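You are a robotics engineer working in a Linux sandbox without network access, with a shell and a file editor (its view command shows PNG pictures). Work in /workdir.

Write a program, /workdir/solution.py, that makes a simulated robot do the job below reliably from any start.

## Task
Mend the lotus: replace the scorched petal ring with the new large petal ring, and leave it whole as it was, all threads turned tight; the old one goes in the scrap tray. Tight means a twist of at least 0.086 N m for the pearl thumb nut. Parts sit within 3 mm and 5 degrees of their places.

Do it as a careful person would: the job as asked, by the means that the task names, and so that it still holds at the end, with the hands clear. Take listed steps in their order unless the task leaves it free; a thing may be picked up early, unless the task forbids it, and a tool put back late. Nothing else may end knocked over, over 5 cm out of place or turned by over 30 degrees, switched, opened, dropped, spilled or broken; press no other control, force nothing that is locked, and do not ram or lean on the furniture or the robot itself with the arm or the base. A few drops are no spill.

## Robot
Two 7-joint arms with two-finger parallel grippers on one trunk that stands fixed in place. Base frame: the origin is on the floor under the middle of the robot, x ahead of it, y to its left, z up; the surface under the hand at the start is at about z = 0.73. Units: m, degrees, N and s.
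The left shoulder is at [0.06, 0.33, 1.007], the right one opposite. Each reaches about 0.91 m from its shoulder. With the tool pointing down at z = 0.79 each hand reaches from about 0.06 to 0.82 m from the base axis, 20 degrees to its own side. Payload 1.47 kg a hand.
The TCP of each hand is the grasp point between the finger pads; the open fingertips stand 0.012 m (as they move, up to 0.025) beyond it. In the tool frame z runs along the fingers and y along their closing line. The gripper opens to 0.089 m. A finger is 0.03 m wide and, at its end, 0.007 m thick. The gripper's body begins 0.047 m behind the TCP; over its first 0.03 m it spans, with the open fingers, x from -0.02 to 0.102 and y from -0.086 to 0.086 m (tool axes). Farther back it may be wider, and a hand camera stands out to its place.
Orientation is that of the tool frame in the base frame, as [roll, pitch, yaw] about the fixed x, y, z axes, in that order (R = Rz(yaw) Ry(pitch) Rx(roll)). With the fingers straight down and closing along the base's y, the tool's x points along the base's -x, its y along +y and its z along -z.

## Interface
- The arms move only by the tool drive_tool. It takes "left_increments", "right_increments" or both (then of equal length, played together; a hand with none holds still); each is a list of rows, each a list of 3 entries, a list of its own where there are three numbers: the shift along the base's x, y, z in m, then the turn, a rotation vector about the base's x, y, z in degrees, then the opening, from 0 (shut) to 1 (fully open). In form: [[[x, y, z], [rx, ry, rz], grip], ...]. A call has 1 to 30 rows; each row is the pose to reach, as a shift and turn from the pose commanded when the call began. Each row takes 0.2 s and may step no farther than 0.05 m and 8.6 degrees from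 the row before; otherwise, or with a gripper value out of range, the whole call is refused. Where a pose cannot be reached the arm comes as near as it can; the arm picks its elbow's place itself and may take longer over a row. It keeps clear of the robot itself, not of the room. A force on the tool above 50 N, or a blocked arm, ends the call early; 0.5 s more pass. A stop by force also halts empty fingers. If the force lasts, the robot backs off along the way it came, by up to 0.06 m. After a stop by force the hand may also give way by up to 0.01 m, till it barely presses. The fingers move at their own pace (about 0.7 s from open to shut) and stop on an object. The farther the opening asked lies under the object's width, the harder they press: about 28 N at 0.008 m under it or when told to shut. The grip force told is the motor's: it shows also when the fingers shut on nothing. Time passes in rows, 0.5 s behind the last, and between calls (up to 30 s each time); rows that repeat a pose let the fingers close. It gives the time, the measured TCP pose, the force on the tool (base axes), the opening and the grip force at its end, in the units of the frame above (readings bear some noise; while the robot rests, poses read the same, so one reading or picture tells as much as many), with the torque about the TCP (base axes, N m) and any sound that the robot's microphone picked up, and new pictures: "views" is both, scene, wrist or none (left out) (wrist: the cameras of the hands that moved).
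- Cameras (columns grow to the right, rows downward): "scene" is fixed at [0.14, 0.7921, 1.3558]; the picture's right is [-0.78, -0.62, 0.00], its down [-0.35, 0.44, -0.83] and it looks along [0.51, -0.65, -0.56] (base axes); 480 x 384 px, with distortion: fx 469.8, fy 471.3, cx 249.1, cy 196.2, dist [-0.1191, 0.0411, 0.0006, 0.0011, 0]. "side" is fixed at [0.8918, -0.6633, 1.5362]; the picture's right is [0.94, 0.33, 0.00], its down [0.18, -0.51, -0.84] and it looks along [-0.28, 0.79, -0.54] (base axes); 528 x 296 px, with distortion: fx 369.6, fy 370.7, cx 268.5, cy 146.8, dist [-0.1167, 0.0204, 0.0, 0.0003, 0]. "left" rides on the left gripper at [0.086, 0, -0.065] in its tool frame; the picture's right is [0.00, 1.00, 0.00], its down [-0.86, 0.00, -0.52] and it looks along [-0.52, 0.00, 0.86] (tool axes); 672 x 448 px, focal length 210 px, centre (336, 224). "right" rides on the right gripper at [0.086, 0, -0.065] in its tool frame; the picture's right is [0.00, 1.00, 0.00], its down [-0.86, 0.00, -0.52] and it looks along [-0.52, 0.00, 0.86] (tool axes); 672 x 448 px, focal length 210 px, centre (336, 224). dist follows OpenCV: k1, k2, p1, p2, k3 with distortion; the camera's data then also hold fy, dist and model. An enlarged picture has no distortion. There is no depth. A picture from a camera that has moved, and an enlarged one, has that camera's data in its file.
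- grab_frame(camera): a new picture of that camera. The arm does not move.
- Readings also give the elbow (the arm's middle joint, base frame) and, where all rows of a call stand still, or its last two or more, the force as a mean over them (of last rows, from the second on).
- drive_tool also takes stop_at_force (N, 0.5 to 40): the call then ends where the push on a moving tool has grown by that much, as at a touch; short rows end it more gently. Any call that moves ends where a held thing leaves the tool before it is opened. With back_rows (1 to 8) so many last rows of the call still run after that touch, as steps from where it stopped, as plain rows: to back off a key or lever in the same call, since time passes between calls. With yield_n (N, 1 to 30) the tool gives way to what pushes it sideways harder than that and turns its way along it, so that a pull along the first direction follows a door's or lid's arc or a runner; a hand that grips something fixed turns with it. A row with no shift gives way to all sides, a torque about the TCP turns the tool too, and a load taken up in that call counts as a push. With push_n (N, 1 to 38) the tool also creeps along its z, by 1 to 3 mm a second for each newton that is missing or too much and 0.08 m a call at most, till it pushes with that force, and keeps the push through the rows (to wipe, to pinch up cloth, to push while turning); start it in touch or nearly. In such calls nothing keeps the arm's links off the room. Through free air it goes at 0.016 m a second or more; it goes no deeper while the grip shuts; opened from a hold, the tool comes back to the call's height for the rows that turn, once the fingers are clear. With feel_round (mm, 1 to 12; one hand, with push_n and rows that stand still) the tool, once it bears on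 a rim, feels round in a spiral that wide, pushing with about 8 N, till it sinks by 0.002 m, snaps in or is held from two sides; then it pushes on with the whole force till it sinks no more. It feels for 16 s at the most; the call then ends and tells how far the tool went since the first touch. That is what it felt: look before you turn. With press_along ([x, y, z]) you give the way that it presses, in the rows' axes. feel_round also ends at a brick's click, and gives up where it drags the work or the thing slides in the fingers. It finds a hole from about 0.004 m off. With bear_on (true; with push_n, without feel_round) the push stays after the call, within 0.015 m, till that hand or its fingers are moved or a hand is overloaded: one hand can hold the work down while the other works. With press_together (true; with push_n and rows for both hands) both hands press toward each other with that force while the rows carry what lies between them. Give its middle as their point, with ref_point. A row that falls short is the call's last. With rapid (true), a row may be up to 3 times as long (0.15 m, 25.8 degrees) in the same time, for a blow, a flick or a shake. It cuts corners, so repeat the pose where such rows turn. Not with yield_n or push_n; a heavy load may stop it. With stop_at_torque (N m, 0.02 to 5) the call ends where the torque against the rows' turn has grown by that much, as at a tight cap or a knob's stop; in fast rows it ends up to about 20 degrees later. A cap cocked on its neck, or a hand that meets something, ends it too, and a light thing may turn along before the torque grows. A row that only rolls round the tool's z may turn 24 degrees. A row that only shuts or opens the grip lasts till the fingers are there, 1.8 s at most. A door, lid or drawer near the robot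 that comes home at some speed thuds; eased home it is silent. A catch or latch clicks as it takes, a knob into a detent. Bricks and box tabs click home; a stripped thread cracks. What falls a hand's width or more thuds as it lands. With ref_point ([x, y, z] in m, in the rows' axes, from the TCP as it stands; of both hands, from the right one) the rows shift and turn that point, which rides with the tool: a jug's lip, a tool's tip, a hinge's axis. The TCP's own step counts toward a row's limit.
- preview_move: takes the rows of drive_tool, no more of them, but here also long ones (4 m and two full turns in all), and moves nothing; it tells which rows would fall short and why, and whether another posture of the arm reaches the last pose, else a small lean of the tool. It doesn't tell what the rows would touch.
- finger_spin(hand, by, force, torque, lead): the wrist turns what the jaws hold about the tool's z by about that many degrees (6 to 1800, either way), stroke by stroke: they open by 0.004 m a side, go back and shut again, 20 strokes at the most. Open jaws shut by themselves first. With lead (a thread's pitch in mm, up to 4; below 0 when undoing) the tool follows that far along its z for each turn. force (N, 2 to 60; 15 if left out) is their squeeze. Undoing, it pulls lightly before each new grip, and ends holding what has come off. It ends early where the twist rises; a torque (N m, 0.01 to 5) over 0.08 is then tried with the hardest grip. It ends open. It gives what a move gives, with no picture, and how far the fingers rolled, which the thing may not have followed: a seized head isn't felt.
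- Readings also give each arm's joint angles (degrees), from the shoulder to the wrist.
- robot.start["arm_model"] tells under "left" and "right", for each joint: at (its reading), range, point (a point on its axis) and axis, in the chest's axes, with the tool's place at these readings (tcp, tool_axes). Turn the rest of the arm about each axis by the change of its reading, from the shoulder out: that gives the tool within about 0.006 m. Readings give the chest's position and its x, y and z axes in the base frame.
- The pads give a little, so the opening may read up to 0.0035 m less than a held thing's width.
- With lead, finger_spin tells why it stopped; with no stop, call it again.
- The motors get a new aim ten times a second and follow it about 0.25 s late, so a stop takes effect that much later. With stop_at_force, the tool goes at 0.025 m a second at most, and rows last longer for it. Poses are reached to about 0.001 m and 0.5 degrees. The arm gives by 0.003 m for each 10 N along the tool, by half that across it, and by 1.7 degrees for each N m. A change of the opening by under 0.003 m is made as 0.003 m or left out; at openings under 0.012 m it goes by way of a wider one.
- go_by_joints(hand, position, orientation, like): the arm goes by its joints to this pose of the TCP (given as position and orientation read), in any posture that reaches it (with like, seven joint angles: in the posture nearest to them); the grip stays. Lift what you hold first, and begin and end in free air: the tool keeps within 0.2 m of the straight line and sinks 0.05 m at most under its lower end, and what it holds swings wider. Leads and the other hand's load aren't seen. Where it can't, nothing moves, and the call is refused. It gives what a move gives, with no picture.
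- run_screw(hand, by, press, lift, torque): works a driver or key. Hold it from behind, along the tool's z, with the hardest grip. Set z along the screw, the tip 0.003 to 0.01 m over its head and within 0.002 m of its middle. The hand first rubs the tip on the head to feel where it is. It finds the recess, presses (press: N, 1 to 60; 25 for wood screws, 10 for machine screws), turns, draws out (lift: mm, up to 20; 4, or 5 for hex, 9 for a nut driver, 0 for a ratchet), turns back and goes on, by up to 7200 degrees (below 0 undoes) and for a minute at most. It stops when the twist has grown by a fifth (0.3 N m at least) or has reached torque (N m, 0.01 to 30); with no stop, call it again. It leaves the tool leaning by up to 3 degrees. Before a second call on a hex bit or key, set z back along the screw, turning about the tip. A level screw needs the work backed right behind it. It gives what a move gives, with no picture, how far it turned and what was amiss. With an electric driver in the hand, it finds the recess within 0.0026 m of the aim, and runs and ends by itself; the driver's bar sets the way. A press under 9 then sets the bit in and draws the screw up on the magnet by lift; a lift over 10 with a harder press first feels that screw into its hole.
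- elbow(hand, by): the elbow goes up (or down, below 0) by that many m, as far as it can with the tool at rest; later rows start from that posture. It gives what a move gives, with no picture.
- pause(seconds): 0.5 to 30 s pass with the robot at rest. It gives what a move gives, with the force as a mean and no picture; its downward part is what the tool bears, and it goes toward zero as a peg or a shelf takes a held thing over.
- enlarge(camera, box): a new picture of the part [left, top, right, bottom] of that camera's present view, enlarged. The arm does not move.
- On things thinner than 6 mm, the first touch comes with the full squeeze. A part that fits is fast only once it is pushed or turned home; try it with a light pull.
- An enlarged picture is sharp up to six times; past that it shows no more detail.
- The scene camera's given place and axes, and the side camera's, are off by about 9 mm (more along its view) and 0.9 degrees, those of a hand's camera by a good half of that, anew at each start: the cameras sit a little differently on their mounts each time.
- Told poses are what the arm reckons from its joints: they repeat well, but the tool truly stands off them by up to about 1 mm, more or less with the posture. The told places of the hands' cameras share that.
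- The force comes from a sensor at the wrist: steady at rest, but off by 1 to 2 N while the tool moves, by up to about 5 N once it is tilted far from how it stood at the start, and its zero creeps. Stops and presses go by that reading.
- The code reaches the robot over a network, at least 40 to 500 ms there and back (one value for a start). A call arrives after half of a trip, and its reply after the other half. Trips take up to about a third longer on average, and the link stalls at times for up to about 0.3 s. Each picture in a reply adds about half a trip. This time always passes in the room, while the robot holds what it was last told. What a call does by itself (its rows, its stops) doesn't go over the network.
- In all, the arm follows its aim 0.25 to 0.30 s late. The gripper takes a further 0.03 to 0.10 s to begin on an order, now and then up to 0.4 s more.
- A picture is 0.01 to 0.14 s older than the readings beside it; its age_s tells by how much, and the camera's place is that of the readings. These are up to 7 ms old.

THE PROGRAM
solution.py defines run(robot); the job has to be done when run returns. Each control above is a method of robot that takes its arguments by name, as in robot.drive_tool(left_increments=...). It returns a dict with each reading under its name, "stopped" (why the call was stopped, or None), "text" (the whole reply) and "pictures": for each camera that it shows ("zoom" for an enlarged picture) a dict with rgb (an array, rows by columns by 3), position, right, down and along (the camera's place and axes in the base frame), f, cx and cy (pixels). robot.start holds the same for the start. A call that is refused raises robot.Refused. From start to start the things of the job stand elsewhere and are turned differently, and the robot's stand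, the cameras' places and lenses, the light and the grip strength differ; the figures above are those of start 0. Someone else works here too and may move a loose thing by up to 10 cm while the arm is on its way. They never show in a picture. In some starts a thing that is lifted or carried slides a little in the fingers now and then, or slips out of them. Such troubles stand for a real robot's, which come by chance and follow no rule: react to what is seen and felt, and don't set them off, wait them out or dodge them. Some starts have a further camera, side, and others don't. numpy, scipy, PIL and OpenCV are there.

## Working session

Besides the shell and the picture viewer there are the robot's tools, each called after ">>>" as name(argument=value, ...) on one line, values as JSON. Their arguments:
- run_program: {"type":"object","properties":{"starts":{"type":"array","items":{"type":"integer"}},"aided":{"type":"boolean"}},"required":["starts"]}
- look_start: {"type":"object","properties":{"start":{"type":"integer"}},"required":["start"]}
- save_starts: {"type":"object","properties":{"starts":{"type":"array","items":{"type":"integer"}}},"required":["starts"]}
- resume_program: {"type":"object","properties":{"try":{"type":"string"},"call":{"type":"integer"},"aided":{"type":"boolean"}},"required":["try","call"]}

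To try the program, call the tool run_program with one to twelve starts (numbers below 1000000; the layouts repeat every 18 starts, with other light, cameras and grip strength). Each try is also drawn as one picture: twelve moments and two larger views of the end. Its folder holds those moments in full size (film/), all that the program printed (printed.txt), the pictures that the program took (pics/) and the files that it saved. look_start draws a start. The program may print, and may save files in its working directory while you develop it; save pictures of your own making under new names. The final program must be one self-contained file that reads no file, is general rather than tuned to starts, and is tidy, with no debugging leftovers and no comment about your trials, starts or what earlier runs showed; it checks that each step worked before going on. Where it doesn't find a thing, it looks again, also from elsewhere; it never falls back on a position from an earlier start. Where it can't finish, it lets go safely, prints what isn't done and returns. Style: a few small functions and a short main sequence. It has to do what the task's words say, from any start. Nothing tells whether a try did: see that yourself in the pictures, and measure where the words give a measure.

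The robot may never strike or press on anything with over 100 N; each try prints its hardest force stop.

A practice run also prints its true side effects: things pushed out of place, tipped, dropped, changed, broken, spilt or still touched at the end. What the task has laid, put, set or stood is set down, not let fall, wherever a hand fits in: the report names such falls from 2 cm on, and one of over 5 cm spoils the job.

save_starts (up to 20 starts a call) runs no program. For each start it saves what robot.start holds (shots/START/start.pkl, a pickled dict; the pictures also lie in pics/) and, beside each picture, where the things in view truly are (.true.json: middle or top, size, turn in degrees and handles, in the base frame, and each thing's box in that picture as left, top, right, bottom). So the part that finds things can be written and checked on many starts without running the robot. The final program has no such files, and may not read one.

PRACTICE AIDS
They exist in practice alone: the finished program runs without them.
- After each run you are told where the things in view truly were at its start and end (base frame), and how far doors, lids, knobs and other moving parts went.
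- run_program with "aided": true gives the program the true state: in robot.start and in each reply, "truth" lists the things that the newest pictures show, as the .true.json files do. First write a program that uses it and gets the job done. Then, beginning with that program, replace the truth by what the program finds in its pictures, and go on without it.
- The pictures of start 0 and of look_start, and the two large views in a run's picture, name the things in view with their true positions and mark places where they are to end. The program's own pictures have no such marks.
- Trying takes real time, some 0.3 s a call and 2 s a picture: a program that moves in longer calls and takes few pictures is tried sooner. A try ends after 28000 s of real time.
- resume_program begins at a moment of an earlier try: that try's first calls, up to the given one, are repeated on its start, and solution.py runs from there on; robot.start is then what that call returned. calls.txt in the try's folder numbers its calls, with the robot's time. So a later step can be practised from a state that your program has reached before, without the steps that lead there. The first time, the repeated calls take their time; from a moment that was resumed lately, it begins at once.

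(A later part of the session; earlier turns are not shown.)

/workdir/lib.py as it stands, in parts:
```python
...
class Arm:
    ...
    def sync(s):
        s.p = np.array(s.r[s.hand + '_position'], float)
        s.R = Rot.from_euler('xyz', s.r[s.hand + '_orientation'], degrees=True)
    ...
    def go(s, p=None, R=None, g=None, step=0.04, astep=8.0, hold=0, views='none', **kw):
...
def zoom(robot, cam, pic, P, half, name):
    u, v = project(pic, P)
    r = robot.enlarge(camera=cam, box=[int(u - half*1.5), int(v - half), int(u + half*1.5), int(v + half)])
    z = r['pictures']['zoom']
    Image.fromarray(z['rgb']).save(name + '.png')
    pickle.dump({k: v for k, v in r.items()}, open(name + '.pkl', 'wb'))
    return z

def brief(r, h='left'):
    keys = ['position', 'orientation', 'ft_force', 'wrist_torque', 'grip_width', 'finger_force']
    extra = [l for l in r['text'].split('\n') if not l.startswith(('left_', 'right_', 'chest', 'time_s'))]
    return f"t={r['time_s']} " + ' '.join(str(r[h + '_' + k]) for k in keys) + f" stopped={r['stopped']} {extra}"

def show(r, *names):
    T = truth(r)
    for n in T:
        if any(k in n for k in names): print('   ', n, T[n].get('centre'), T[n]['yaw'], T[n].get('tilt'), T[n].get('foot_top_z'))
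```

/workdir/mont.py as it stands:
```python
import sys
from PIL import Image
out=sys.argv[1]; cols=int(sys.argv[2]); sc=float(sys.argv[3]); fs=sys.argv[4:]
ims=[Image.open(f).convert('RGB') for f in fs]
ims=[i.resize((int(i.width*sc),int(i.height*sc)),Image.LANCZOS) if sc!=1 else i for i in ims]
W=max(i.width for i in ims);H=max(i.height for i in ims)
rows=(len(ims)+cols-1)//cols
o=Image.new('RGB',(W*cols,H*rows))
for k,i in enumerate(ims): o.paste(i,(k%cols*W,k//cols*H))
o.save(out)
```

```bash
cd /workdir; grep -v -E "^(right_|chest)" runs/003_start0/printed.txt | head -70; cat runs/003_start0/calls.txt | tail -8
```

```text
0.0887 t=11.8 [0.4498, 0.2006, 0.7425] [180.0, 0.0, 135.1] [0.0, 0.1, 0.3] [0.02, 0.0, 0.0] 0.0887 0.2 stopped=stopped in row 14 (left hand): the force on the tool changed by as much as was asked; the commanded pose now lies on the row's line, as far along as the tool got ["left joints allow a turn about the tool's z of: [360.0, -70.0]", "stopped in row 14 (left hand): the force on the tool changed by as much as was asked; the commanded pose now lies on the row's line, as far along as the tool got"]
     t=13.0 [0.4498, 0.2005, 0.7426] [180.0, 0.0, 135.1] [0.1, 0.0, 0.1] [0.02, 0.02, 0.0] 0.0887 0.1 stopped=None []
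0.07 t=18.5 [0.4506, 0.1993, 0.7488] [-180.0, 0.0, 135.0] [0.0, -0.2, 0.5] [0.02, 0.0, -0.01] 0.07 0.1 stopped=stopped in row 11 (left hand): the force on the tool changed by as much as was asked; the commanded pose now lies on the row's line, as far along as the tool got ["left joints allow a turn about the tool's z of: [360.0, -20.0]", "stopped in row 11 (left hand): the force on the tool changed by as much as was asked; the commanded pose now lies on the row's line, as far along as the tool got"]
     t=19.7 [0.4507, 0.1993, 0.7488] [-180.0, 0.0, 135.1] [-0.2, -0.2, 0.5] [0.01, -0.02, -0.01] 0.07 0.0 stopped=None []
0.058 t=24.9 [0.4498, 0.1995, 0.7518] [180.0, 0.0, 135.1] [0.1, -0.3, 0.6] [0.04, 0.01, 0.0] 0.058 0.1 stopped=stopped in row 10 (left hand): the force on the tool changed by as much as was asked; the commanded pose now lies on the row's line, as far along as the tool got ["left joints allow a turn about the tool's z of: [360.0, -10.0]", "stopped in row 10 (left hand): the force on the tool changed by as much as was asked; the commanded pose now lies on the row's line, as far along as the tool got"]
     t=26.1 [0.4498, 0.1996, 0.7518] [180.0, 0.0, 135.1] [-0.2, -0.3, 0.5] [0.03, -0.02, 0.0] 0.058 0.1 stopped=None []
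0.048 t=31.2 [0.4503, 0.2004, 0.7533] [180.0, 0.0, 134.9] [-0.1, -0.3, 0.4] [0.03, -0.03, 0.0] 0.0481 0.0 stopped=stopped in row 8 (left hand): the force on the tool changed by as much as was asked; the commanded pose now lies on the row's line, as far along as the tool got ["left joints allow a turn about the tool's z of: [360.0, -10.0]", "stopped in row 8 (left hand): the force on the tool changed by as much as was asked; the commanded pose now lies on the row's line, as far along as the tool got"]
     t=32.4 [0.4503, 0.2004, 0.7533] [180.0, 0.0, 134.9] [0.0, -0.1, 0.3] [0.0, -0.02, -0.01] 0.0481 0.0 stopped=None []
0.038 t=37.3 [0.4499, 0.2, 0.7543] [180.0, 0.0, 134.9] [0.0, -0.3, 0.3] [0.04, 0.02, -0.01] 0.038 0.0 stopped=stopped in row 8 (left hand): the force on the tool changed by as much as was asked; the commanded pose now lies on the row's line, as far along as the tool got ["left joints allow a turn about the tool's z of: [360.0, -10.0]", "stopped in row 8 (left hand): the force on the tool changed by as much as was asked; the commanded pose now lies on the row's line, as far along as the tool got"]
     t=38.5 [0.4498, 0.2, 0.7543] [180.0, 0.0, 134.9] [0.2, -0.3, 0.4] [0.06, 0.02, 0.0] 0.038 0.0 stopped=None []
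0.028 t=43.3 [0.4498, 0.2003, 0.755] [180.0, 0.0, 134.9] [-0.1, -0.5, 0.1] [0.05, -0.03, 0.0] 0.0281 0.1 stopped=stopped in row 7 (left hand): the force on the tool changed by as much as was asked; the commanded pose now lies on the row's line, as far along as the tool got ["left joints allow a turn about the tool's z of: [360.0, -10.0]", "stopped in row 7 (left hand): the force on the tool changed by as much as was asked; the commanded pose now lies on the row's line, as far along as the tool got"]
     t=44.4 [0.4497, 0.2004, 0.755] [180.0, 0.0, 134.9] [0.0, -0.2, 0.1] [0.04, -0.01, 0.0] 0.0281 0.1 stopped=None []
0.019 t=49.2 [0.4501, 0.1999, 0.7553] [180.0, -0.1, 134.9] [0.1, -0.3, 0.2] [0.07, 0.01, 0.0] 0.0187 0.1 stopped=stopped in row 7 (left hand): the force on the tool changed by as much as was asked; the commanded pose now lies on the row's line, as far along as the tool got ["left joints allow a turn about the tool's z of: [360.0, -10.0]", "stopped in row 7 (left hand): the force on the tool changed by as much as was asked; the commanded pose now lies on the row's line, as far along as the tool got"]
     t=50.4 [0.4501, 0.1998, 0.7553] [180.0, -0.1, 134.9] [-0.1, -0.3, 0.3] [0.08, 0.0, 0.01] 0.0187 0.1 stopped=None []
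0.0 t=55.5 [0.4494, 0.1993, 0.7544] [179.9, 0.0, 135.3] [-0.2, -0.2, 0.6] [0.03, -0.01, 0.01] 0.0 22.7 stopped=stopped in row 8 (left hand): the force on the tool changed by as much as was asked; the commanded pose now lies on the row's line, as far along as the tool got ["left joints allow a turn about the tool's z of: [360.0, -10.0]", "stopped in row 8 (left hand): the force on the tool changed by as much as was asked; the commanded pose now lies on the row's line, as far along as the tool got"]
     t=56.6 [0.4494, 0.1995, 0.7544] [179.9, 0.0, 135.4] [-0.2, -0.2, 0.3] [0.05, -0.02, 0.01] 0.0 22.6 stopped=None []
time_s: 62.5
left_position: [0.5987, 0.1804, 0.8681]
left_orientation: [-180.0, -0.1, 134.9]
left_ft_force: [0.1, -0.2, -0.1]
left_mean force: [0.13, -0.22, -0.24]
left_wrist_torque: [0.06, 0.01, 0.0]
left_grip_width: 0.0445
left_finger_force: 0.1
left_joint angles: [-14.9, 27.1, 35.0, 103.2, -18.5, 55.6, 162.7]
left_elbow: [0.234, 0.345, 1.248]
left joints allow a turn about the tool's z of: [360.0, -20.0]
t=65.0 [0.5979, 0.1797, 0.8683] [-179.9, -0.1, 134.8] [-2.9, -1.2, 0.9] [-0.01, 0.07, -0.02] 0.0184 23.9 stopped=None ["left joints allow a turn about the tool's z of: [360.0, -20.0]"]
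time_s: 97.3
left_position: [0.5979, 0.1798, 0.8693]
left_orientation: [-179.9, -0.1, 134.9]
left_ft_force: [-0.1, -0.4, 0.1]
left_mean force: [0.07, -0.28, -0.02]
left_wrist_torque: [0.08, -0.01, 0.0]
left_grip_width: 0.0288
left_finger_force: 0.0
left_joint angles: [4.1, 23.2, 13.0, 103.7, -6.2, 54.0, 154.7]
left_elbow: [0.2211, 0.3069, 1.2559]
fingers rolled: -360.0
strokes: 3
    large petal ring [0.645, 0.502, 0.739] -42.0 0 [0.73, 0.749]
    silver petal ring [0.598, 0.18, 0.804] -67.0 0 [0.795, 0.814]
    small petal ring [0.598, 0.18, 0.813] -90.0 0 [0.804, 0.823]
    gilt stamen crown [0.598, 0.18, 0.822] -67.0 0 [0.813, 0.831]
    jade seed pod [0.598, 0.18, 0.831] -90.0 0 [0.822, 0.84]
    pearl thumb nut [0.598, 0.18, 0.852] -90.0 0 [0.841, 0.862]
    scorched petal ring [0.598, 0.18, 0.795] -90.0 0 [0.786, 0.805]
    bronze bearing [0.801, -0.07, 0.739] -90.0 0 [0.73, 0.748]
time_s: 171.2
left_position: [0.5981, 0.1795, 0.8713]
left_orientation: [-179.9, 0.8, 134.8]
left_ft_force: [0.3, -0.5, 0.1]
left_mean force: [0.28, -0.48, 0.01]
left_wrist_torque: [0.09, 0.04, -0.01]
left_grip_width: 0.0288
left_finger_force: 0.0
left_joint angles: [23.7, 22.3, -9.2, 104.5, 5.0, 52.9, 147.0]
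left_elbow: [0.2091, 0.2741, 1.259]
fingers rolled: -900.0
strokes: 6
    large petal ring [0.645, 0.502, 0.739] -42.0 0 [0.73, 0.749]
    silver petal ring [0.598, 0.18, 0.804] -67.0 0 [0.795, 0.814]
    small petal ring [0.598, 0.18, 0.813] -90.0 0 [0.804, 0.823]
    gilt stamen crown [0.598, 0.18, 0.822] -67.0 0 [0.813, 0.831]
    jade seed pod [0.598, 0.18, 0.831] -90.0 0 [0.822, 0.84]
    pearl thumb nut [0.598, 0.18, 0.854] 90.0 0 [0.843, 0.865]
    scorched petal ring [0.598, 0.18, 0.795] -90.0 0 [0.786, 0.805]
    bronze bearing [0.801, -0.07, 0.739] -90.0 0 [0.73, 0.748]
36 59.1 s drive_tool
37 60.8 s drive_tool
38 62.5 s drive_tool
39 65.0 s drive_tool
40 97.3 s finger_spin
41 97.5 s grab_frame
42 171.2 s finger_spin
43 171.3 s grab_frame
```

```bash
cd /workdir; cat lib.py > solution.py; cat >> solution.py <<'E'

def run(robot):
    L = Arm(robot, 'left')
    for i in range(4):
        r = robot.finger_spin(hand='left', by=-1800, force=15, lead=-0.8)
        print(brief(r))
        r2 = robot.grab_frame(camera='left'); show(r2, 'nut', 'pod')
        if r['left_finger_force'] > 3: break
    L.r = r; L.sync(); L.g = 0.1
    r = L.go(L.p + [0, 0, 0.03], step=0.005, views='wrist')
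    print(brief(r)); show(r, 'nut', 'pod')
    zoom(robot, 'left', r['pictures']['left'], [0.598, 0.18, 0.855], 70, 'b_off')
E
```

```text
(no output)
```

>>> resume_program(try="003_start0", call=43, aided=true)

```text
start 0: the program ran to its end; ended at 244 s after 4 calls; force stops 0; side effects: lotus nut is still touched; picture: runs/004_start0/film.png
truly, at the start (base frame, m): large petal ring middle [0.645, 0.502, 0.739], turned -42.0 degrees; silver petal ring middle [0.598, 0.18, 0.804], turned -67.0 degrees; small petal ring middle [0.598, 0.18, 0.813], turned -90.0 degrees; gilt stamen crown middle [0.598, 0.18, 0.822], turned -67.0 degrees; jade seed pod middle [0.598, 0.18, 0.831], turned -90.0 degrees; pearl thumb nut middle [0.598, 0.18, 0.851], turned -90.0 degrees; scorched petal ring middle [0.598, 0.18, 0.795], turned -90.0 degrees; scrap dish top [0.71, 0.109, 0.734], turned -99.0 degrees; long roller middle [0.575, -0.141, 0.761], turned -180.0 degrees; short roller middle [0.647, -0.13, 0.761], turned -180.0 degrees; roller rest middle [0.61, -0.14, 0.746], turned -90.0 degrees; index card middle [0.21, 0.72, 0.926], turned 0.0 degrees; scrap tray middle [0.71, 0.109, 0.742], turned -99.0 degrees; bronze bearing middle [0.733, -0.07, 0.739], turned -90.0 degrees
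truly, at the end (base frame, m): large petal ring middle [0.645, 0.502, 0.739], turned -42.0 degrees; silver petal ring middle [0.598, 0.18, 0.804], turned -67.0 degrees; small petal ring middle [0.598, 0.18, 0.813], turned -90.0 degrees; gilt stamen crown middle [0.598, 0.18, 0.822], turned -67.0 degrees; jade seed pod middle [0.598, 0.18, 0.831], turned -90.0 degrees; pearl thumb nut middle [0.598, 0.18, 0.892], turned -80.0 degrees; scorched petal ring middle [0.598, 0.18, 0.795], turned -90.0 degrees; scrap dish top [0.71, 0.109, 0.734], turned -99.0 degrees; scrap tray middle [0.71, 0.109, 0.742], turned -99.0 degrees; lotus leaflet middle [0.907, 0.22, 0.863], turned -84.0 degrees; bronze bearing middle [0.733, -0.07, 0.739], turned -90.0 degrees; long roller middle [0.575, -0.141, 0.761], turned -180.0 degrees; short roller middle [0.647, -0.13, 0.761], turned -180.0 degrees; roller rest middle [0.61, -0.14, 0.746], turned -90.0 degrees; bronze bearing middle [0.801, -0.07, 0.739], turned -90.0 degrees; white nylon saddle middle [0.733, -0.14, 0.749], turned -90.0 degrees
t=240.8 [0.5973, 0.1796, 0.8786] [179.6, 1.3, 144.7] [0.2, -0.3, -0.2] [0.06, 0.05, -0.01] 0.0184 27.9 stopped=it has come off its thread and is still held ['fingers rolled: -910.0', 'strokes: 6', 'stopped: it has come off its thread and is still held']
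    jade seed pod [0.598, 0.18, 0.831] -90.0 0 [0.822, 0.84]
    pearl thumb nut [0.598, 0.18, 0.862] -80.0 0 [0.851, 0.873]
t=243.2 [0.5977, 0.1793, 0.9085] [179.6, 1.3, 144.7] [0.3, -0.5, -0.5] [0.09, 0.05, 0.0] 0.0184 28.3 stopped=None ["left joints allow a turn about the tool's z of: [360.0, -20.0]"]
    jade seed pod [0.598, 0.18, 0.831] -90.0 0 [0.822, 0.84]
    pearl thumb nut [0.598, 0.18, 0.892] -80.0 0 [0.881, 0.902]
```

```bash
cd /workdir; ls runs; cat runs/004*/printed.txt
```

```text
002_start0
003_start0
004_start0
t=240.8 [0.5973, 0.1796, 0.8786] [179.6, 1.3, 144.7] [0.2, -0.3, -0.2] [0.06, 0.05, -0.01] 0.0184 27.9 stopped=it has come off its thread and is still held ['fingers rolled: -910.0', 'strokes: 6', 'stopped: it has come off its thread and is still held']
    jade seed pod [0.598, 0.18, 0.831] -90.0 0 [0.822, 0.84]
    pearl thumb nut [0.598, 0.18, 0.862] -80.0 0 [0.851, 0.873]
t=243.2 [0.5977, 0.1793, 0.9085] [179.6, 1.3, 144.7] [0.3, -0.5, -0.5] [0.09, 0.05, 0.0] 0.0184 28.3 stopped=None ["left joints allow a turn about the tool's z of: [360.0, -20.0]"]
    jade seed pod [0.598, 0.18, 0.831] -90.0 0 [0.822, 0.84]
    pearl thumb nut [0.598, 0.18, 0.892] -80.0 0 [0.881, 0.902]
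```

View /workdir/runs/004_start0/b_off.png

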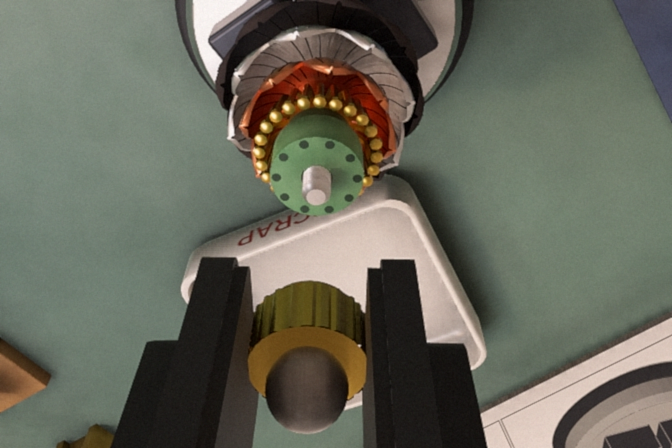

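```bash
cd /workdir; ls runs/004_start0/pics; cat runs/004_start0/calls.txt | tail -5; python3 mont.py v/a.png 2 1 runs/004_start0/pics/*_left.png runs/003_start0/pics/0[34]*_left.png
```

```text
056_left.json
056_left.png
059_left.json
059_left.png
060_left.json
060_left.png
061_zoom.json
061_zoom.png
43 171.3 s grab_frame
44 240.8 s finger_spin
45 241.0 s grab_frame
46 243.2 s drive_tool
47 243.5 s enlarge
```

View /workdir/v/a.png

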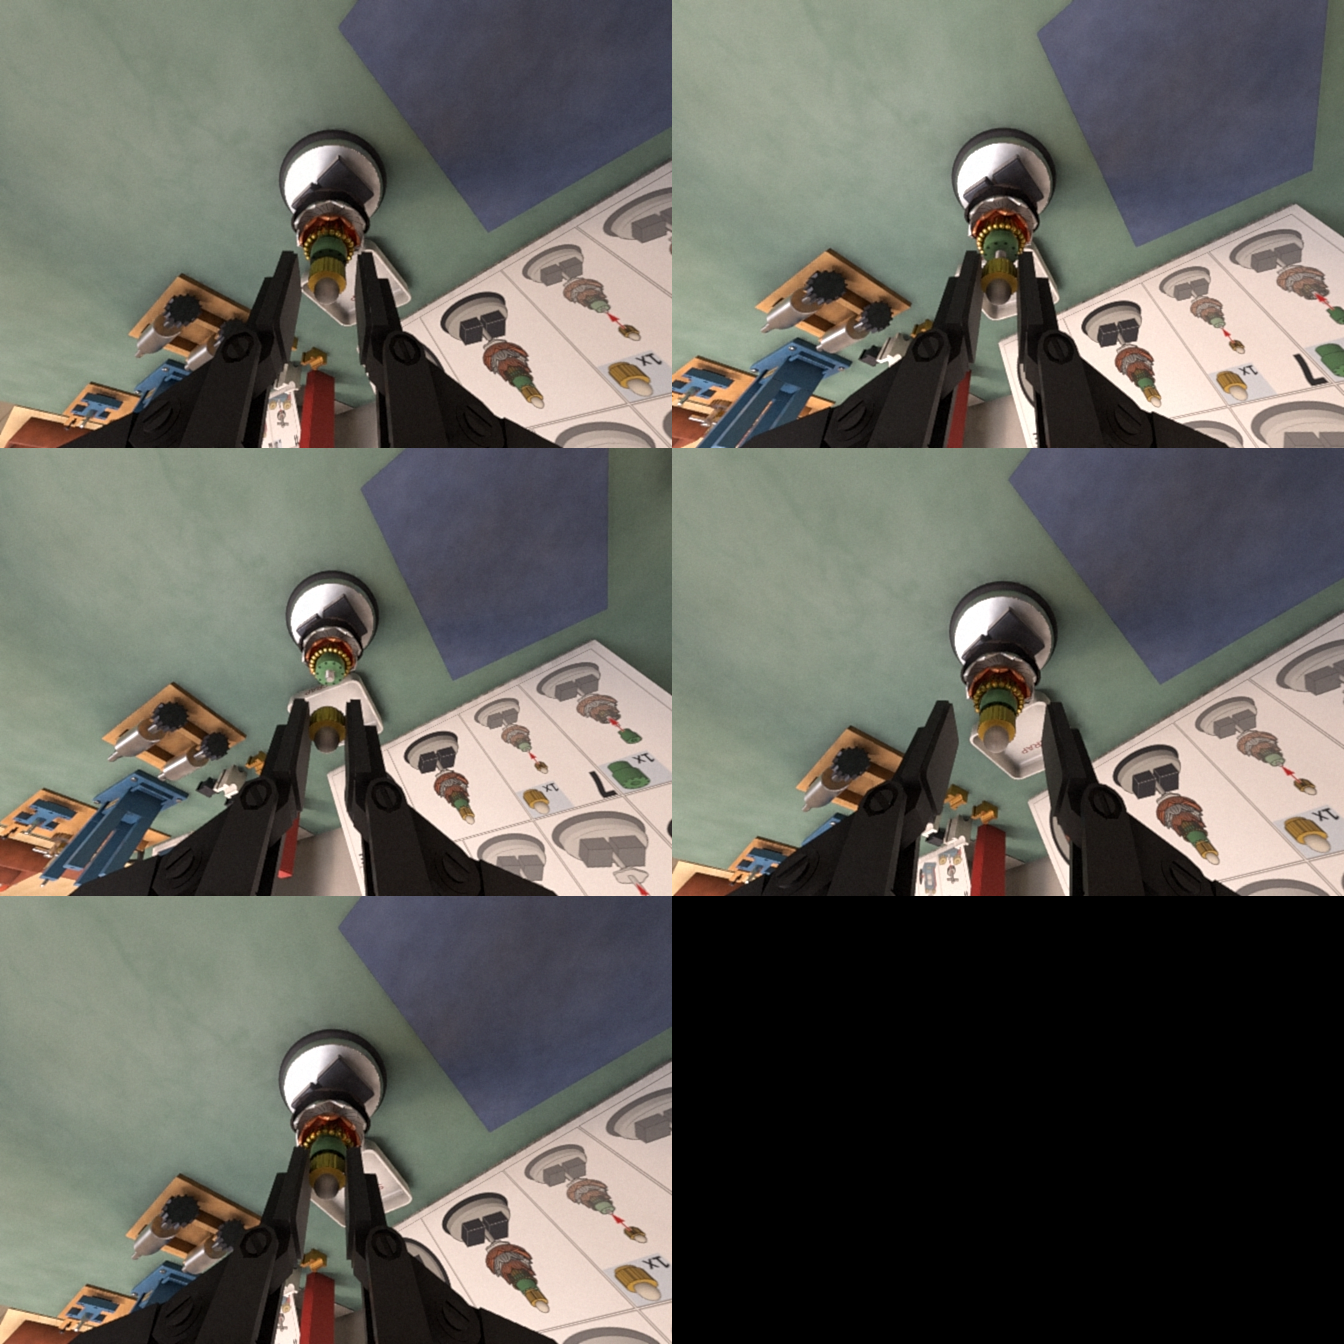

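```bash
cd /workdir; cat > lib.py <<'E'
import numpy as np, cv2, json, pickle
from scipy.spatial.transform import Rotation as Rot
from PIL import Image

OPEN = 0.0887
def tip_len(w):
    return np.interp(w, [0, .019, .028, .038, .048, .058, .07, .0887], [.0246, .0253, .025, .0243, .0233, .0218, .0188, .0125])

def down(yaw=0.0, lean=0.0):
    return Rot.from_euler('z', yaw, degrees=True) * Rot.from_euler('y', -lean, degrees=True) * Rot.from_euler('xyz', [180, 0, 180], degrees=True)

class Arm:
    def __init__(s, robot, hand):
        s.robot, s.hand = robot, hand
        s.r = robot.start
        s.w = min(OPEN, s.r[hand + '_grip_width'])
        if s.r[hand + '_finger_force'] > 5: s.w = max(0, s.w - 0.008)
    @property
    def p(s): return np.array(s.r[s.hand + '_position'], float)
    @property
    def R(s): return Rot.from_euler('xyz', s.r[s.hand + '_orientation'], degrees=True)
    def get(s, k): return np.array(s.r[s.hand + '_' + k])
    def rows(s, rows, views='none', **kw):
        rows = [[np.asarray(d, float).tolist(), np.asarray(w, float).tolist(), float(np.clip(g / OPEN, 0, 1))] for d, w, g in rows]
        s.r = s.robot.drive_tool(**{s.hand + '_increments': rows}, views=views, **kw)
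        return s.r
    def grip(s, w, hold=0, **kw):
        s.w = w
        return s.rows([([0, 0, 0], [0, 0, 0], w)] * (1 + hold), **kw)
    def go(s, p=None, R=None, w=None, step=0.04, astep=8.0, hold=0, views='none', **kw):
        p = s.p if p is None else np.array(p, float)
        R = s.R if R is None else R
        if w is not None: s.w = w
        while True:
            d = p - s.p; a = (R * s.R.inv()).as_rotvec(degrees=True)
            n = max(1, int(np.ceil(max(np.linalg.norm(d) / step, np.linalg.norm(a) / astep))))
            m = min(n, 30 - hold)
            rows = [(d * k / n, a * k / n, s.w) for k in range(1, m + 1)]
            if m == n: rows += [rows[-1]] * hold
            s.rows(rows, views=views if m == n else 'none', **kw)
            if s.r['stopped'] or m == n: return s.r
    def exact(s, p, R, **kw):
        s.go(p, R, **kw)
        for i in range(3):
            e = np.linalg.norm(s.p - p); a = np.degrees((R * s.R.inv()).magnitude())
            if e < 0.0003 and a < 0.3: break
            s.go(p, R)
        print('    exact', i, np.round((s.p - p) * 1000, 1), round(a, 2))
        return s.r

def truth(r):
    t = r['truth']
    if isinstance(t, dict): t = t['things']
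    return {x['name']: x for x in t}

def project(pic, P):
    d = np.asarray(P, float) - pic['position']
    z = d @ pic['along']
    return np.stack([pic['cx'] + pic['f'] * (d @ pic['right']) / z, pic['cy'] + pic['f'] * (d @ pic['down']) / z], -1)

def shot(A, name, P=None, half=60, box=None):
    if P is None and box is None:
        r = A.robot.grab_frame(camera=A.hand); z = r['pictures'][A.hand]
    else:
        if box is None:
            q = A.R.inv().apply(np.array(P) - A.p) - [0.086, 0, -0.065]
            d = q @ [-0.5176, 0, 0.8556]
            u, v = 336 + 210 * q[1] / d, 224 + 210 * (q @ [-0.8556, 0, -0.5176]) / d
            box = [int(u - half * 1.5), int(v - half), int(u + half * 1.5), int(v + half)]
        r = A.robot.enlarge(camera=A.hand, box=box); z = r['pictures']['zoom']
    Image.fromarray(z['rgb']).save(name + '.png')
    pickle.dump(dict(pic=z, r={k: v for k, v in r.items() if k != 'pictures'}, state={k: v for k, v in A.r.items() if k != 'pictures'}, hand=A.hand), open(name + '.pkl', 'wb'))
    return r

def brief(r, h='left'):
    keys = ['position', 'orientation', 'ft_force', 'wrist_torque', 'grip_width', 'finger_force']
    extra = [l[:90] for l in r['text'].split('\n') if not l.startswith(('left', 'right', 'chest', 'time_s', 'stopped'))]
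    return f"t={r['time_s']} " + ' '.join(str(r[h + '_' + k]) for k in keys) + f" j={r[h + '_joint angles']} stop={str(r['stopped'])[:70]} {extra}"

def show(r, *names):
    T = truth(r)
    for n in T:
        if any(k in n for k in names): print('   ', n, T[n].get('centre'), T[n]['yaw'], T[n].get('tilt'), T[n].get('foot_top_z'))
E
cat lib.py > solution.py; cat >> solution.py <<'E'

PARTS = [('nut', 0.840, 0.0025, 0.019, -67.5), ('pod', 0.822, 0.0105, 0.020, -67.5), ('crown', 0.813, 0.0115, 0.029, -67.5),
         ('small', 0.804, 0.0115, 0.036, -67.5), ('silver', 0.795, 0.0115, 0.045, -45), ('scorched', 0.786, 0.008, 0.054, -67.5)]

def run(robot):
    T = truth(robot.start)
    L = Arm(robot, 'left'); Rr = Arm(robot, 'right')
    Rr.go([0.35, -0.3, 1.1])
    c = np.array(T['pearl thumb nut']['centre'])
    P = lambda z: np.array([c[0], c[1], z])
    L.go([0.42, 0.2, 0.85], down(-90))
    for w in [0.0887, 0.05, 0.02]:
        L.grip(w, 1); print(brief(L.r))
        shot(L, f'fing_{int(w*1000)}', box=[186, 220, 486, 420])
    shot(L, 'fing_full')
    L.go([0.42, 0.2, 0.93], w=0.04)
    L.go(P(0.93), down(-50))
    shot(L, 'top0', P(0.83), 50)
    z = 0.8425 + tip_len(0.019)
    L.exact(P(z), down(-50), step=0.02); print(brief(L.r))
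    shot(L, 'top1', P(0.84), 60)
    L.grip(0.008, 2); print('grip', brief(L.r))
    L.grip(0.028, 0)
    for k in range(1, 3):
        L.rows([([0, 0, 0], [0, 0, -22.5 * i], L.w) for i in range(1, 5)])
        print('   ', brief(L.r))
        L.grip(0.008, 2); print('grip', brief(L.r))
        L.grip(0.028, 0)
        shot(L, f'top{k+1}', P(0.84), 60)
    L.rows([([0, 0, 0], [0, 0, -22.5 * i], L.w) for i in range(1, 5)])
    L.exact(P(z), L.R)
    L.grip(0.008, 2); print('grip', brief(L.r))
    for k in range(6):
        L.rows([([0, 0, 0], [0, 0, 0.5], L.w)] + [([0, 0, 0], [0, 0, 1.0], L.w)] * 3); print('  tw', brief(L.r))
    for k in range(10):
        L.rows([([0, 0, 0.0008 * 22 * i / 360], [0, 0, 22 * i], L.w) for i in range(1, 13)]); print('turn', brief(L.r))
        p0 = L.p
        if k >= 6:
            L.rows([([0, 0, 0.0005 * i], [0, 0, 0], L.w) for i in (1, 2, 3, 3, 3)]); print(' pull', brief(L.r))
            if L.p[2] - p0[2] > 0.001: break
            L.rows([([0, 0, -0.0015], [0, 0, 0], L.w)])
        L.rows([([0, 0, 0], [0, 0, 0], 0.028)] + [([0, 0, 0], [0, 0, -22 * i], 0.028) for i in range(1, 13)] + [([0, 0, 0], [0, 0, -264], 0.028), ([0, 0, 0], [0, 0, -264], 0.008)])
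        print('back', brief(L.r))
    for i, (name, foot, tip, w, yaw) in enumerate(PARTS):
        dz = tip + tip_len(w)
        if i:
            L.go(P(0.90), down(yaw), w=w + 0.012)
            shot(L, f'on_{name}', P(foot + 0.015), 60)
            L.exact(P(foot + dz), down(yaw), step=0.02); print(name, brief(L.r))
            L.grip(w - 0.008, 2); print('grip', brief(L.r))
            show(shot(L, f'grip_{name}', P(foot + 0.012), 70), name)
        L.go(P(0.853 + dz), down(yaw), step=0.01); print('lift', brief(L.r))
        show(shot(L, f'held_{name}', P(0.853 + 0.005), 70), name)
        spot = np.array([0.40 + 0.07 * (i % 2), 0.14 + 0.07 * (i // 2), 0.73])
        L.go([spot[0], spot[1], 0.853 + dz])
        L.exact(spot + [0, 0, dz + 0.005], down(yaw))
        L.go(spot + [0, 0, dz - 0.003], step=0.001, stop_at_force=2); print('put', brief(L.r))
        L.grip(w + 0.012)
        show(shot(L, f'put_{name}', spot + [0, 0, 0.01], 70), name)
        L.go(spot + [0, 0, 0.09])
        shot(L, f'over_{name}', spot + [0, 0, 0.01], 45)
        L.go(spot + [0, 0, 0.17])
    L.go(P(0.90), down(-67.5), w=0.06)
    shot(L, 'bare', P(0.82), 60)
E
```

```text
(no output)
```

>>> run_program(starts=[1,3], aided=true)

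```text
start 1: the program ran to its end; ended at 260 s after 176 calls; force stops 0; side effects: none; picture: runs/005_start1/film.png
truly, at the start (base frame, m): large petal ring middle [0.592, 0.103, 0.739], turned -9.0 degrees; silver petal ring middle [0.698, 0.08, 0.804], turned -67.0 degrees; small petal ring middle [0.698, 0.08, 0.813], turned -90.0 degrees; gilt stamen crown middle [0.698, 0.08, 0.822], turned -67.0 degrees; jade seed pod middle [0.698, 0.08, 0.831], turned -90.0 degrees; pearl thumb nut middle [0.698, 0.08, 0.851], turned -90.0 degrees; scorched petal ring middle [0.698, 0.08, 0.795], turned -90.0 degrees; scrap dish top [0.665, -0.042, 0.734], turned -79.0 degrees
truly, at the end (base frame, m): large petal ring middle [0.592, 0.103, 0.739], turned -9.0 degrees; silver petal ring middle [0.698, 0.08, 0.804], turned -67.0 degrees; small petal ring middle [0.698, 0.08, 0.813], turned -90.0 degrees; gilt stamen crown middle [0.698, 0.08, 0.822], turned -67.0 degrees; jade seed pod middle [0.698, 0.08, 0.831], turned -89.0 degrees; pearl thumb nut middle [0.698, 0.08, 0.851], turned -70.0 degrees; scorched petal ring middle [0.698, 0.08, 0.795], turned -90.0 degrees; scrap dish top [0.665, -0.042, 0.734], turned -79.0 degrees; scrap tray middle [0.665, -0.042, 0.742], turned -79.0 degrees; lotus leaflet middle [0.993, 0.136, 0.863], turned -91.0 degrees; bronze bearing middle [0.833, -0.17, 0.739], turned -90.0 degrees; long roller middle [0.675, -0.241, 0.761], turned -180.0 degrees; short roller middle [0.747, -0.23, 0.761], turned -180.0 degrees; roller rest middle [0.71, -0.24, 0.746], turned -90.0 degrees; bronze bearing middle [0.901, -0.17, 0.739], turned -90.0 degrees; white nylon saddle middle [0.833, -0.24, 0.749],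 turned -90.0 degrees
 [-0.6, -0.5, 0.0] [0.08, -0.08, -0.01] 0.057 0.0 j=[175.2, -63.4, -127.3, 59.9, -47.2, 75.4, 175.6] stop=None ['hardest press of base, trunk or arm so far: 69 N', 'stops so far: 2']
grip t=213.6 [0.6967, 0.0798, 0.8307] [-179.8, 0.5, 135.0] [-1.5, -2.6, -0.2] [0.02, -0.04, -0.01] 0.0448 27.1 j=[175.1, -63.5, -127.1, 60.0, -47.1, 75.4, 175.4] stop=None ['hardest press of base, trunk or arm so far: 69 N', 'stops so far: 2']
    silver petal ring [0.698, 0.08, 0.804] -67.0 0 [0.795, 0.814]
lift t=215.6 [0.6982, 0.0813, 0.8645] [-180.0, 0.2, 135.1] [-0.4, -0.4, -0.3] [0.06, -0.06, -0.01] 0.0371 0.0 j=[175.2, -63.2, -123.0, 56.3, -49.2, 81.0, 175.2] stop=stopped in row 4 (left hand): the held thing left the tool; the comman ['hardest press of base, trunk or arm so far: 69 N', 'stops so far: 2']
    silver petal ring [0.698, 0.08, 0.804] -67.0 0 [0.795, 0.814]
    exact 2 [ 0.4  0.3 -0.5] 0.32
put t=226.4 [0.3999, 0.2803, 0.7618] [179.9, 0.1, 135.0] [-0.7, -0.2, 0.4] [0.01, -0.1, -0.01] 0.0368 0.0 j=[82.7, 10.0, -70.0, 154.4, 23.6, 23.8, 126.4] stop=None ['hardest press of base, trunk or arm so far: 69 N', 'stops so far: 2']
    silver petal ring [0.698, 0.08, 0.804] -67.0 0 [0.795, 0.814]
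    exact 2 [ 0.  -0.1 -0.1] 0.24
scorched t=237.7 [0.698, 0.0799, 0.8163] [-179.9, -0.1, 112.3] [-0.5, -0.3, 0.0] [0.05, -0.07, -0.01] 0.0659 0.1 j=[42.2, 60.3, -39.8, 59.9, 36.0, 70.9, 118.5] stop=None ['hardest press of base, trunk or arm so far: 69 N', 'stops so far: 2']
grip t=239.4 [0.6975, 0.0803, 0.8164] [-179.7, 0.4, 112.3] [-0.7, -0.4, -0.1] [0.06, -0.09, -0.02] 0.0544 27.2 j=[42.2, 59.9, -39.6, 60.8, 36.3, 70.4, 118.2] stop=None ['hardest press of base, trunk or arm so far: 69 N', 'stops so far: 2']
    scorched petal ring [0.698, 0.08, 0.795] -90.0 0 [0.786, 0.805]
lift t=241.9 [0.6985, 0.0799, 0.8624] [-180.0, -0.1, 112.6] [-0.3, -0.4, 0.5] [0.04, -0.05, -0.01] 0.0464 0.0 j=[42.4, 58.3, -42.9, 56.6, 36.4, 76.6, 119.3] stop=stopped in row 5 (left hand): the held thing left the tool; the comman ['hardest press of base, trunk or arm so far: 69 N', 'stops so far: 2']
    scorched petal ring [0.698, 0.08, 0.795] -90.0 0 [0.786, 0.805]
    exact 2 [-0.6  0.2 -0.3] 0.22
put t=251.1 [0.4704, 0.2797, 0.7569] [180.0, -0.2, 112.6] [-0.2, -0.2, 0.1] [0.03, -0.03, -0.01] 0.0464 0.0 j=[61.9, 23.3, -51.5, 138.8, 36.0, 31.5, 93.6] stop=None ['hardest press of base, trunk or arm so far: 69 N', 'stops so far: 2']
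    scorched petal ring [0.698, 0.08, 0.795] -90.0 0 [0.786, 0.805]

start 3: the program ran to its end; ended at 288 s after 179 calls; force stops 0; side effects: none; picture: runs/005_start3/film.png
truly, at the start (base frame, m): large petal ring middle [0.68, 0.299, 0.741], turned -130.0 degrees; silver petal ring middle [0.648, 0.13, 0.804], turned -67.0 degrees; small petal ring middle [0.648, 0.13, 0.813], turned -90.0 degrees; gilt stamen crown middle [0.648, 0.13, 0.822], turned -67.0 degrees; jade seed pod middle [0.648, 0.13, 0.831], turned -90.0 degrees; pearl thumb nut middle [0.648, 0.13, 0.851], turned -90.0 degrees; scorched petal ring middle [0.648, 0.13, 0.795], turned -90.0 degrees; scrap dish top [0.767, 0.104, 0.734], turned 148.0 degrees; long roller middle [0.625, -0.191, 0.761], turned -180.0 degrees
truly, at the end (base frame, m): large petal ring middle [0.68, 0.299, 0.741], turned -130.0 degrees; silver petal ring middle [0.4, 0.279, 0.739], turned -67.0 degrees; small petal ring middle [0.469, 0.21, 0.739], turned -90.0 degrees; gilt stamen crown middle [0.4, 0.21, 0.739], turned -67.0 degrees; jade seed pod middle [0.47, 0.141, 0.739], turned -89.0 degrees; pearl thumb nut middle [0.4, 0.14, 0.741], turned -155.0 degrees; scorched petal ring middle [0.47, 0.281, 0.739], turned -90.0 degrees; scrap dish top [0.767, 0.104, 0.734], turned 148.0 degrees; scrap tray middle [0.767, 0.104, 0.742], turned 148.0 degrees; bronze bearing middle [0.783, -0.12, 0.739], turned -90.0 degrees; lotus leaflet middle [0.975, 0.17, 0.863], turned -90.0 degrees; long roller middle [0.625, -0.191, 0.761], turned -180.0 degrees; short roller middle [0.697, -0.18, 0.761], turned -180.0 degrees; roller rest middle [0.66, -0.19, 0.746], turned -90.0 degrees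; bronze bearing middle [0.851, -0.12, 0.739], turned -90.0 degrees; white nylon saddle middle [0.783, -0.19, 0.749], turned -90.0 degrees
.1, 0.1] [-0.01, 0.01, 0.0] 0.0573 0.0 j=[165.3, -47.3, -133.7, 86.0, -37.1, 62.5, 174.8] stop=None ['hardest press of base, trunk or arm so far: 60 N', 'stops so far: 1']
grip t=237.4 [0.6477, 0.1293, 0.8305] [180.0, -0.5, 135.0] [-0.1, -0.1, 0.3] [0.02, -0.01, -0.01] 0.0448 27.1 j=[165.8, -47.8, -133.8, 84.9, -36.9, 63.7, 174.5] stop=None ['hardest press of base, trunk or arm so far: 60 N', 'stops so far: 1']
    silver petal ring [0.648, 0.13, 0.805] -67.0 0 [0.795, 0.814]
lift t=240.2 [0.6482, 0.1306, 0.8882] [179.8, 0.2, 135.0] [0.2, 0.0, -0.3] [-0.01, 0.02, -0.01] 0.0448 26.8 j=[164.2, -43.7, -130.5, 82.6, -34.3, 69.1, 172.9] stop=None ['hardest press of base, trunk or arm so far: 60 N', 'stops so far: 1']
    silver petal ring [0.648, 0.13, 0.863] -67.0 1 [0.853, 0.872]
    exact 2 [ 0.3  0.2 -0.5] 0.32
put t=250.1 [0.3999, 0.2796, 0.7655] [-179.9, 0.2, 135.0] [-0.1, -0.3, 0.4] [0.02, 0.0, 0.01] 0.0448 26.9 j=[118.1, -6.0, -112.4, 154.9, -13.8, 23.3, 153.3] stop=stopped in row 7 (left hand): the force on the tool changed by as much ['hardest press of base, trunk or arm so far: 60 N', 'stops so far: 1']
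    silver petal ring [0.4, 0.279, 0.739] -67.0 0 [0.73, 0.749]
    exact 2 [-0.4 -0.9  0. ] 0.57
scorched t=263.8 [0.6476, 0.1291, 0.8164] [-179.8, 0.1, 112.4] [0.0, -0.1, 0.1] [0.0, -0.01, -0.01] 0.0662 0.0 j=[162.8, -51.3, -129.3, 85.5, -42.2, 63.6, 154.4] stop=None ['hardest press of base, trunk or arm so far: 60 N', 'stops so far: 1']
grip t=265.6 [0.648, 0.1294, 0.8172] [-179.9, -0.1, 112.4] [-0.1, 0.2, 2.5] [0.01, 0.0, -0.02] 0.0544 26.7 j=[162.9, -51.4, -129.4, 85.2, -42.2, 63.9, 154.5] stop=None ['hardest press of base, trunk or arm so far: 60 N', 'stops so far: 1']
    scorched petal ring [0.648, 0.13, 0.796] -90.0 0 [0.786, 0.805]
lift t=268.5 [0.6475, 0.1291, 0.8828] [-179.9, -0.1, 112.4] [-0.4, -0.4, -0.1] [0.05, -0.06, -0.01] 0.0544 27.8 j=[162.5, -46.2, -126.9, 82.1, -37.7, 70.6, 152.1] stop=None ['hardest press of base, trunk or arm so far: 60 N', 'stops so far: 1']
    scorched petal ring [0.647, 0.13, 0.861] -90.0 0 [0.851, 0.871]
    exact 2 [ 0.1 -0.7  0.1] 0.69
put t=279.3 [0.4698, 0.2798, 0.761] [-179.9, -0.1, 112.4] [-0.4, -0.2, 0.2] [0.02, -0.06, -0.01] 0.0544 27.4 j=[128.8, -24.0, -125.0, 138.6, -37.7, 33.0, 146.7] stop=stopped in row 7 (left hand): the force on the tool changed by as much ['hardest press of base, trunk or arm so far: 60 N', 'stops so far: 1']
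    scorched petal ring [0.47, 0.281, 0.739] -90.0 0 [0.73, 0.749]
```

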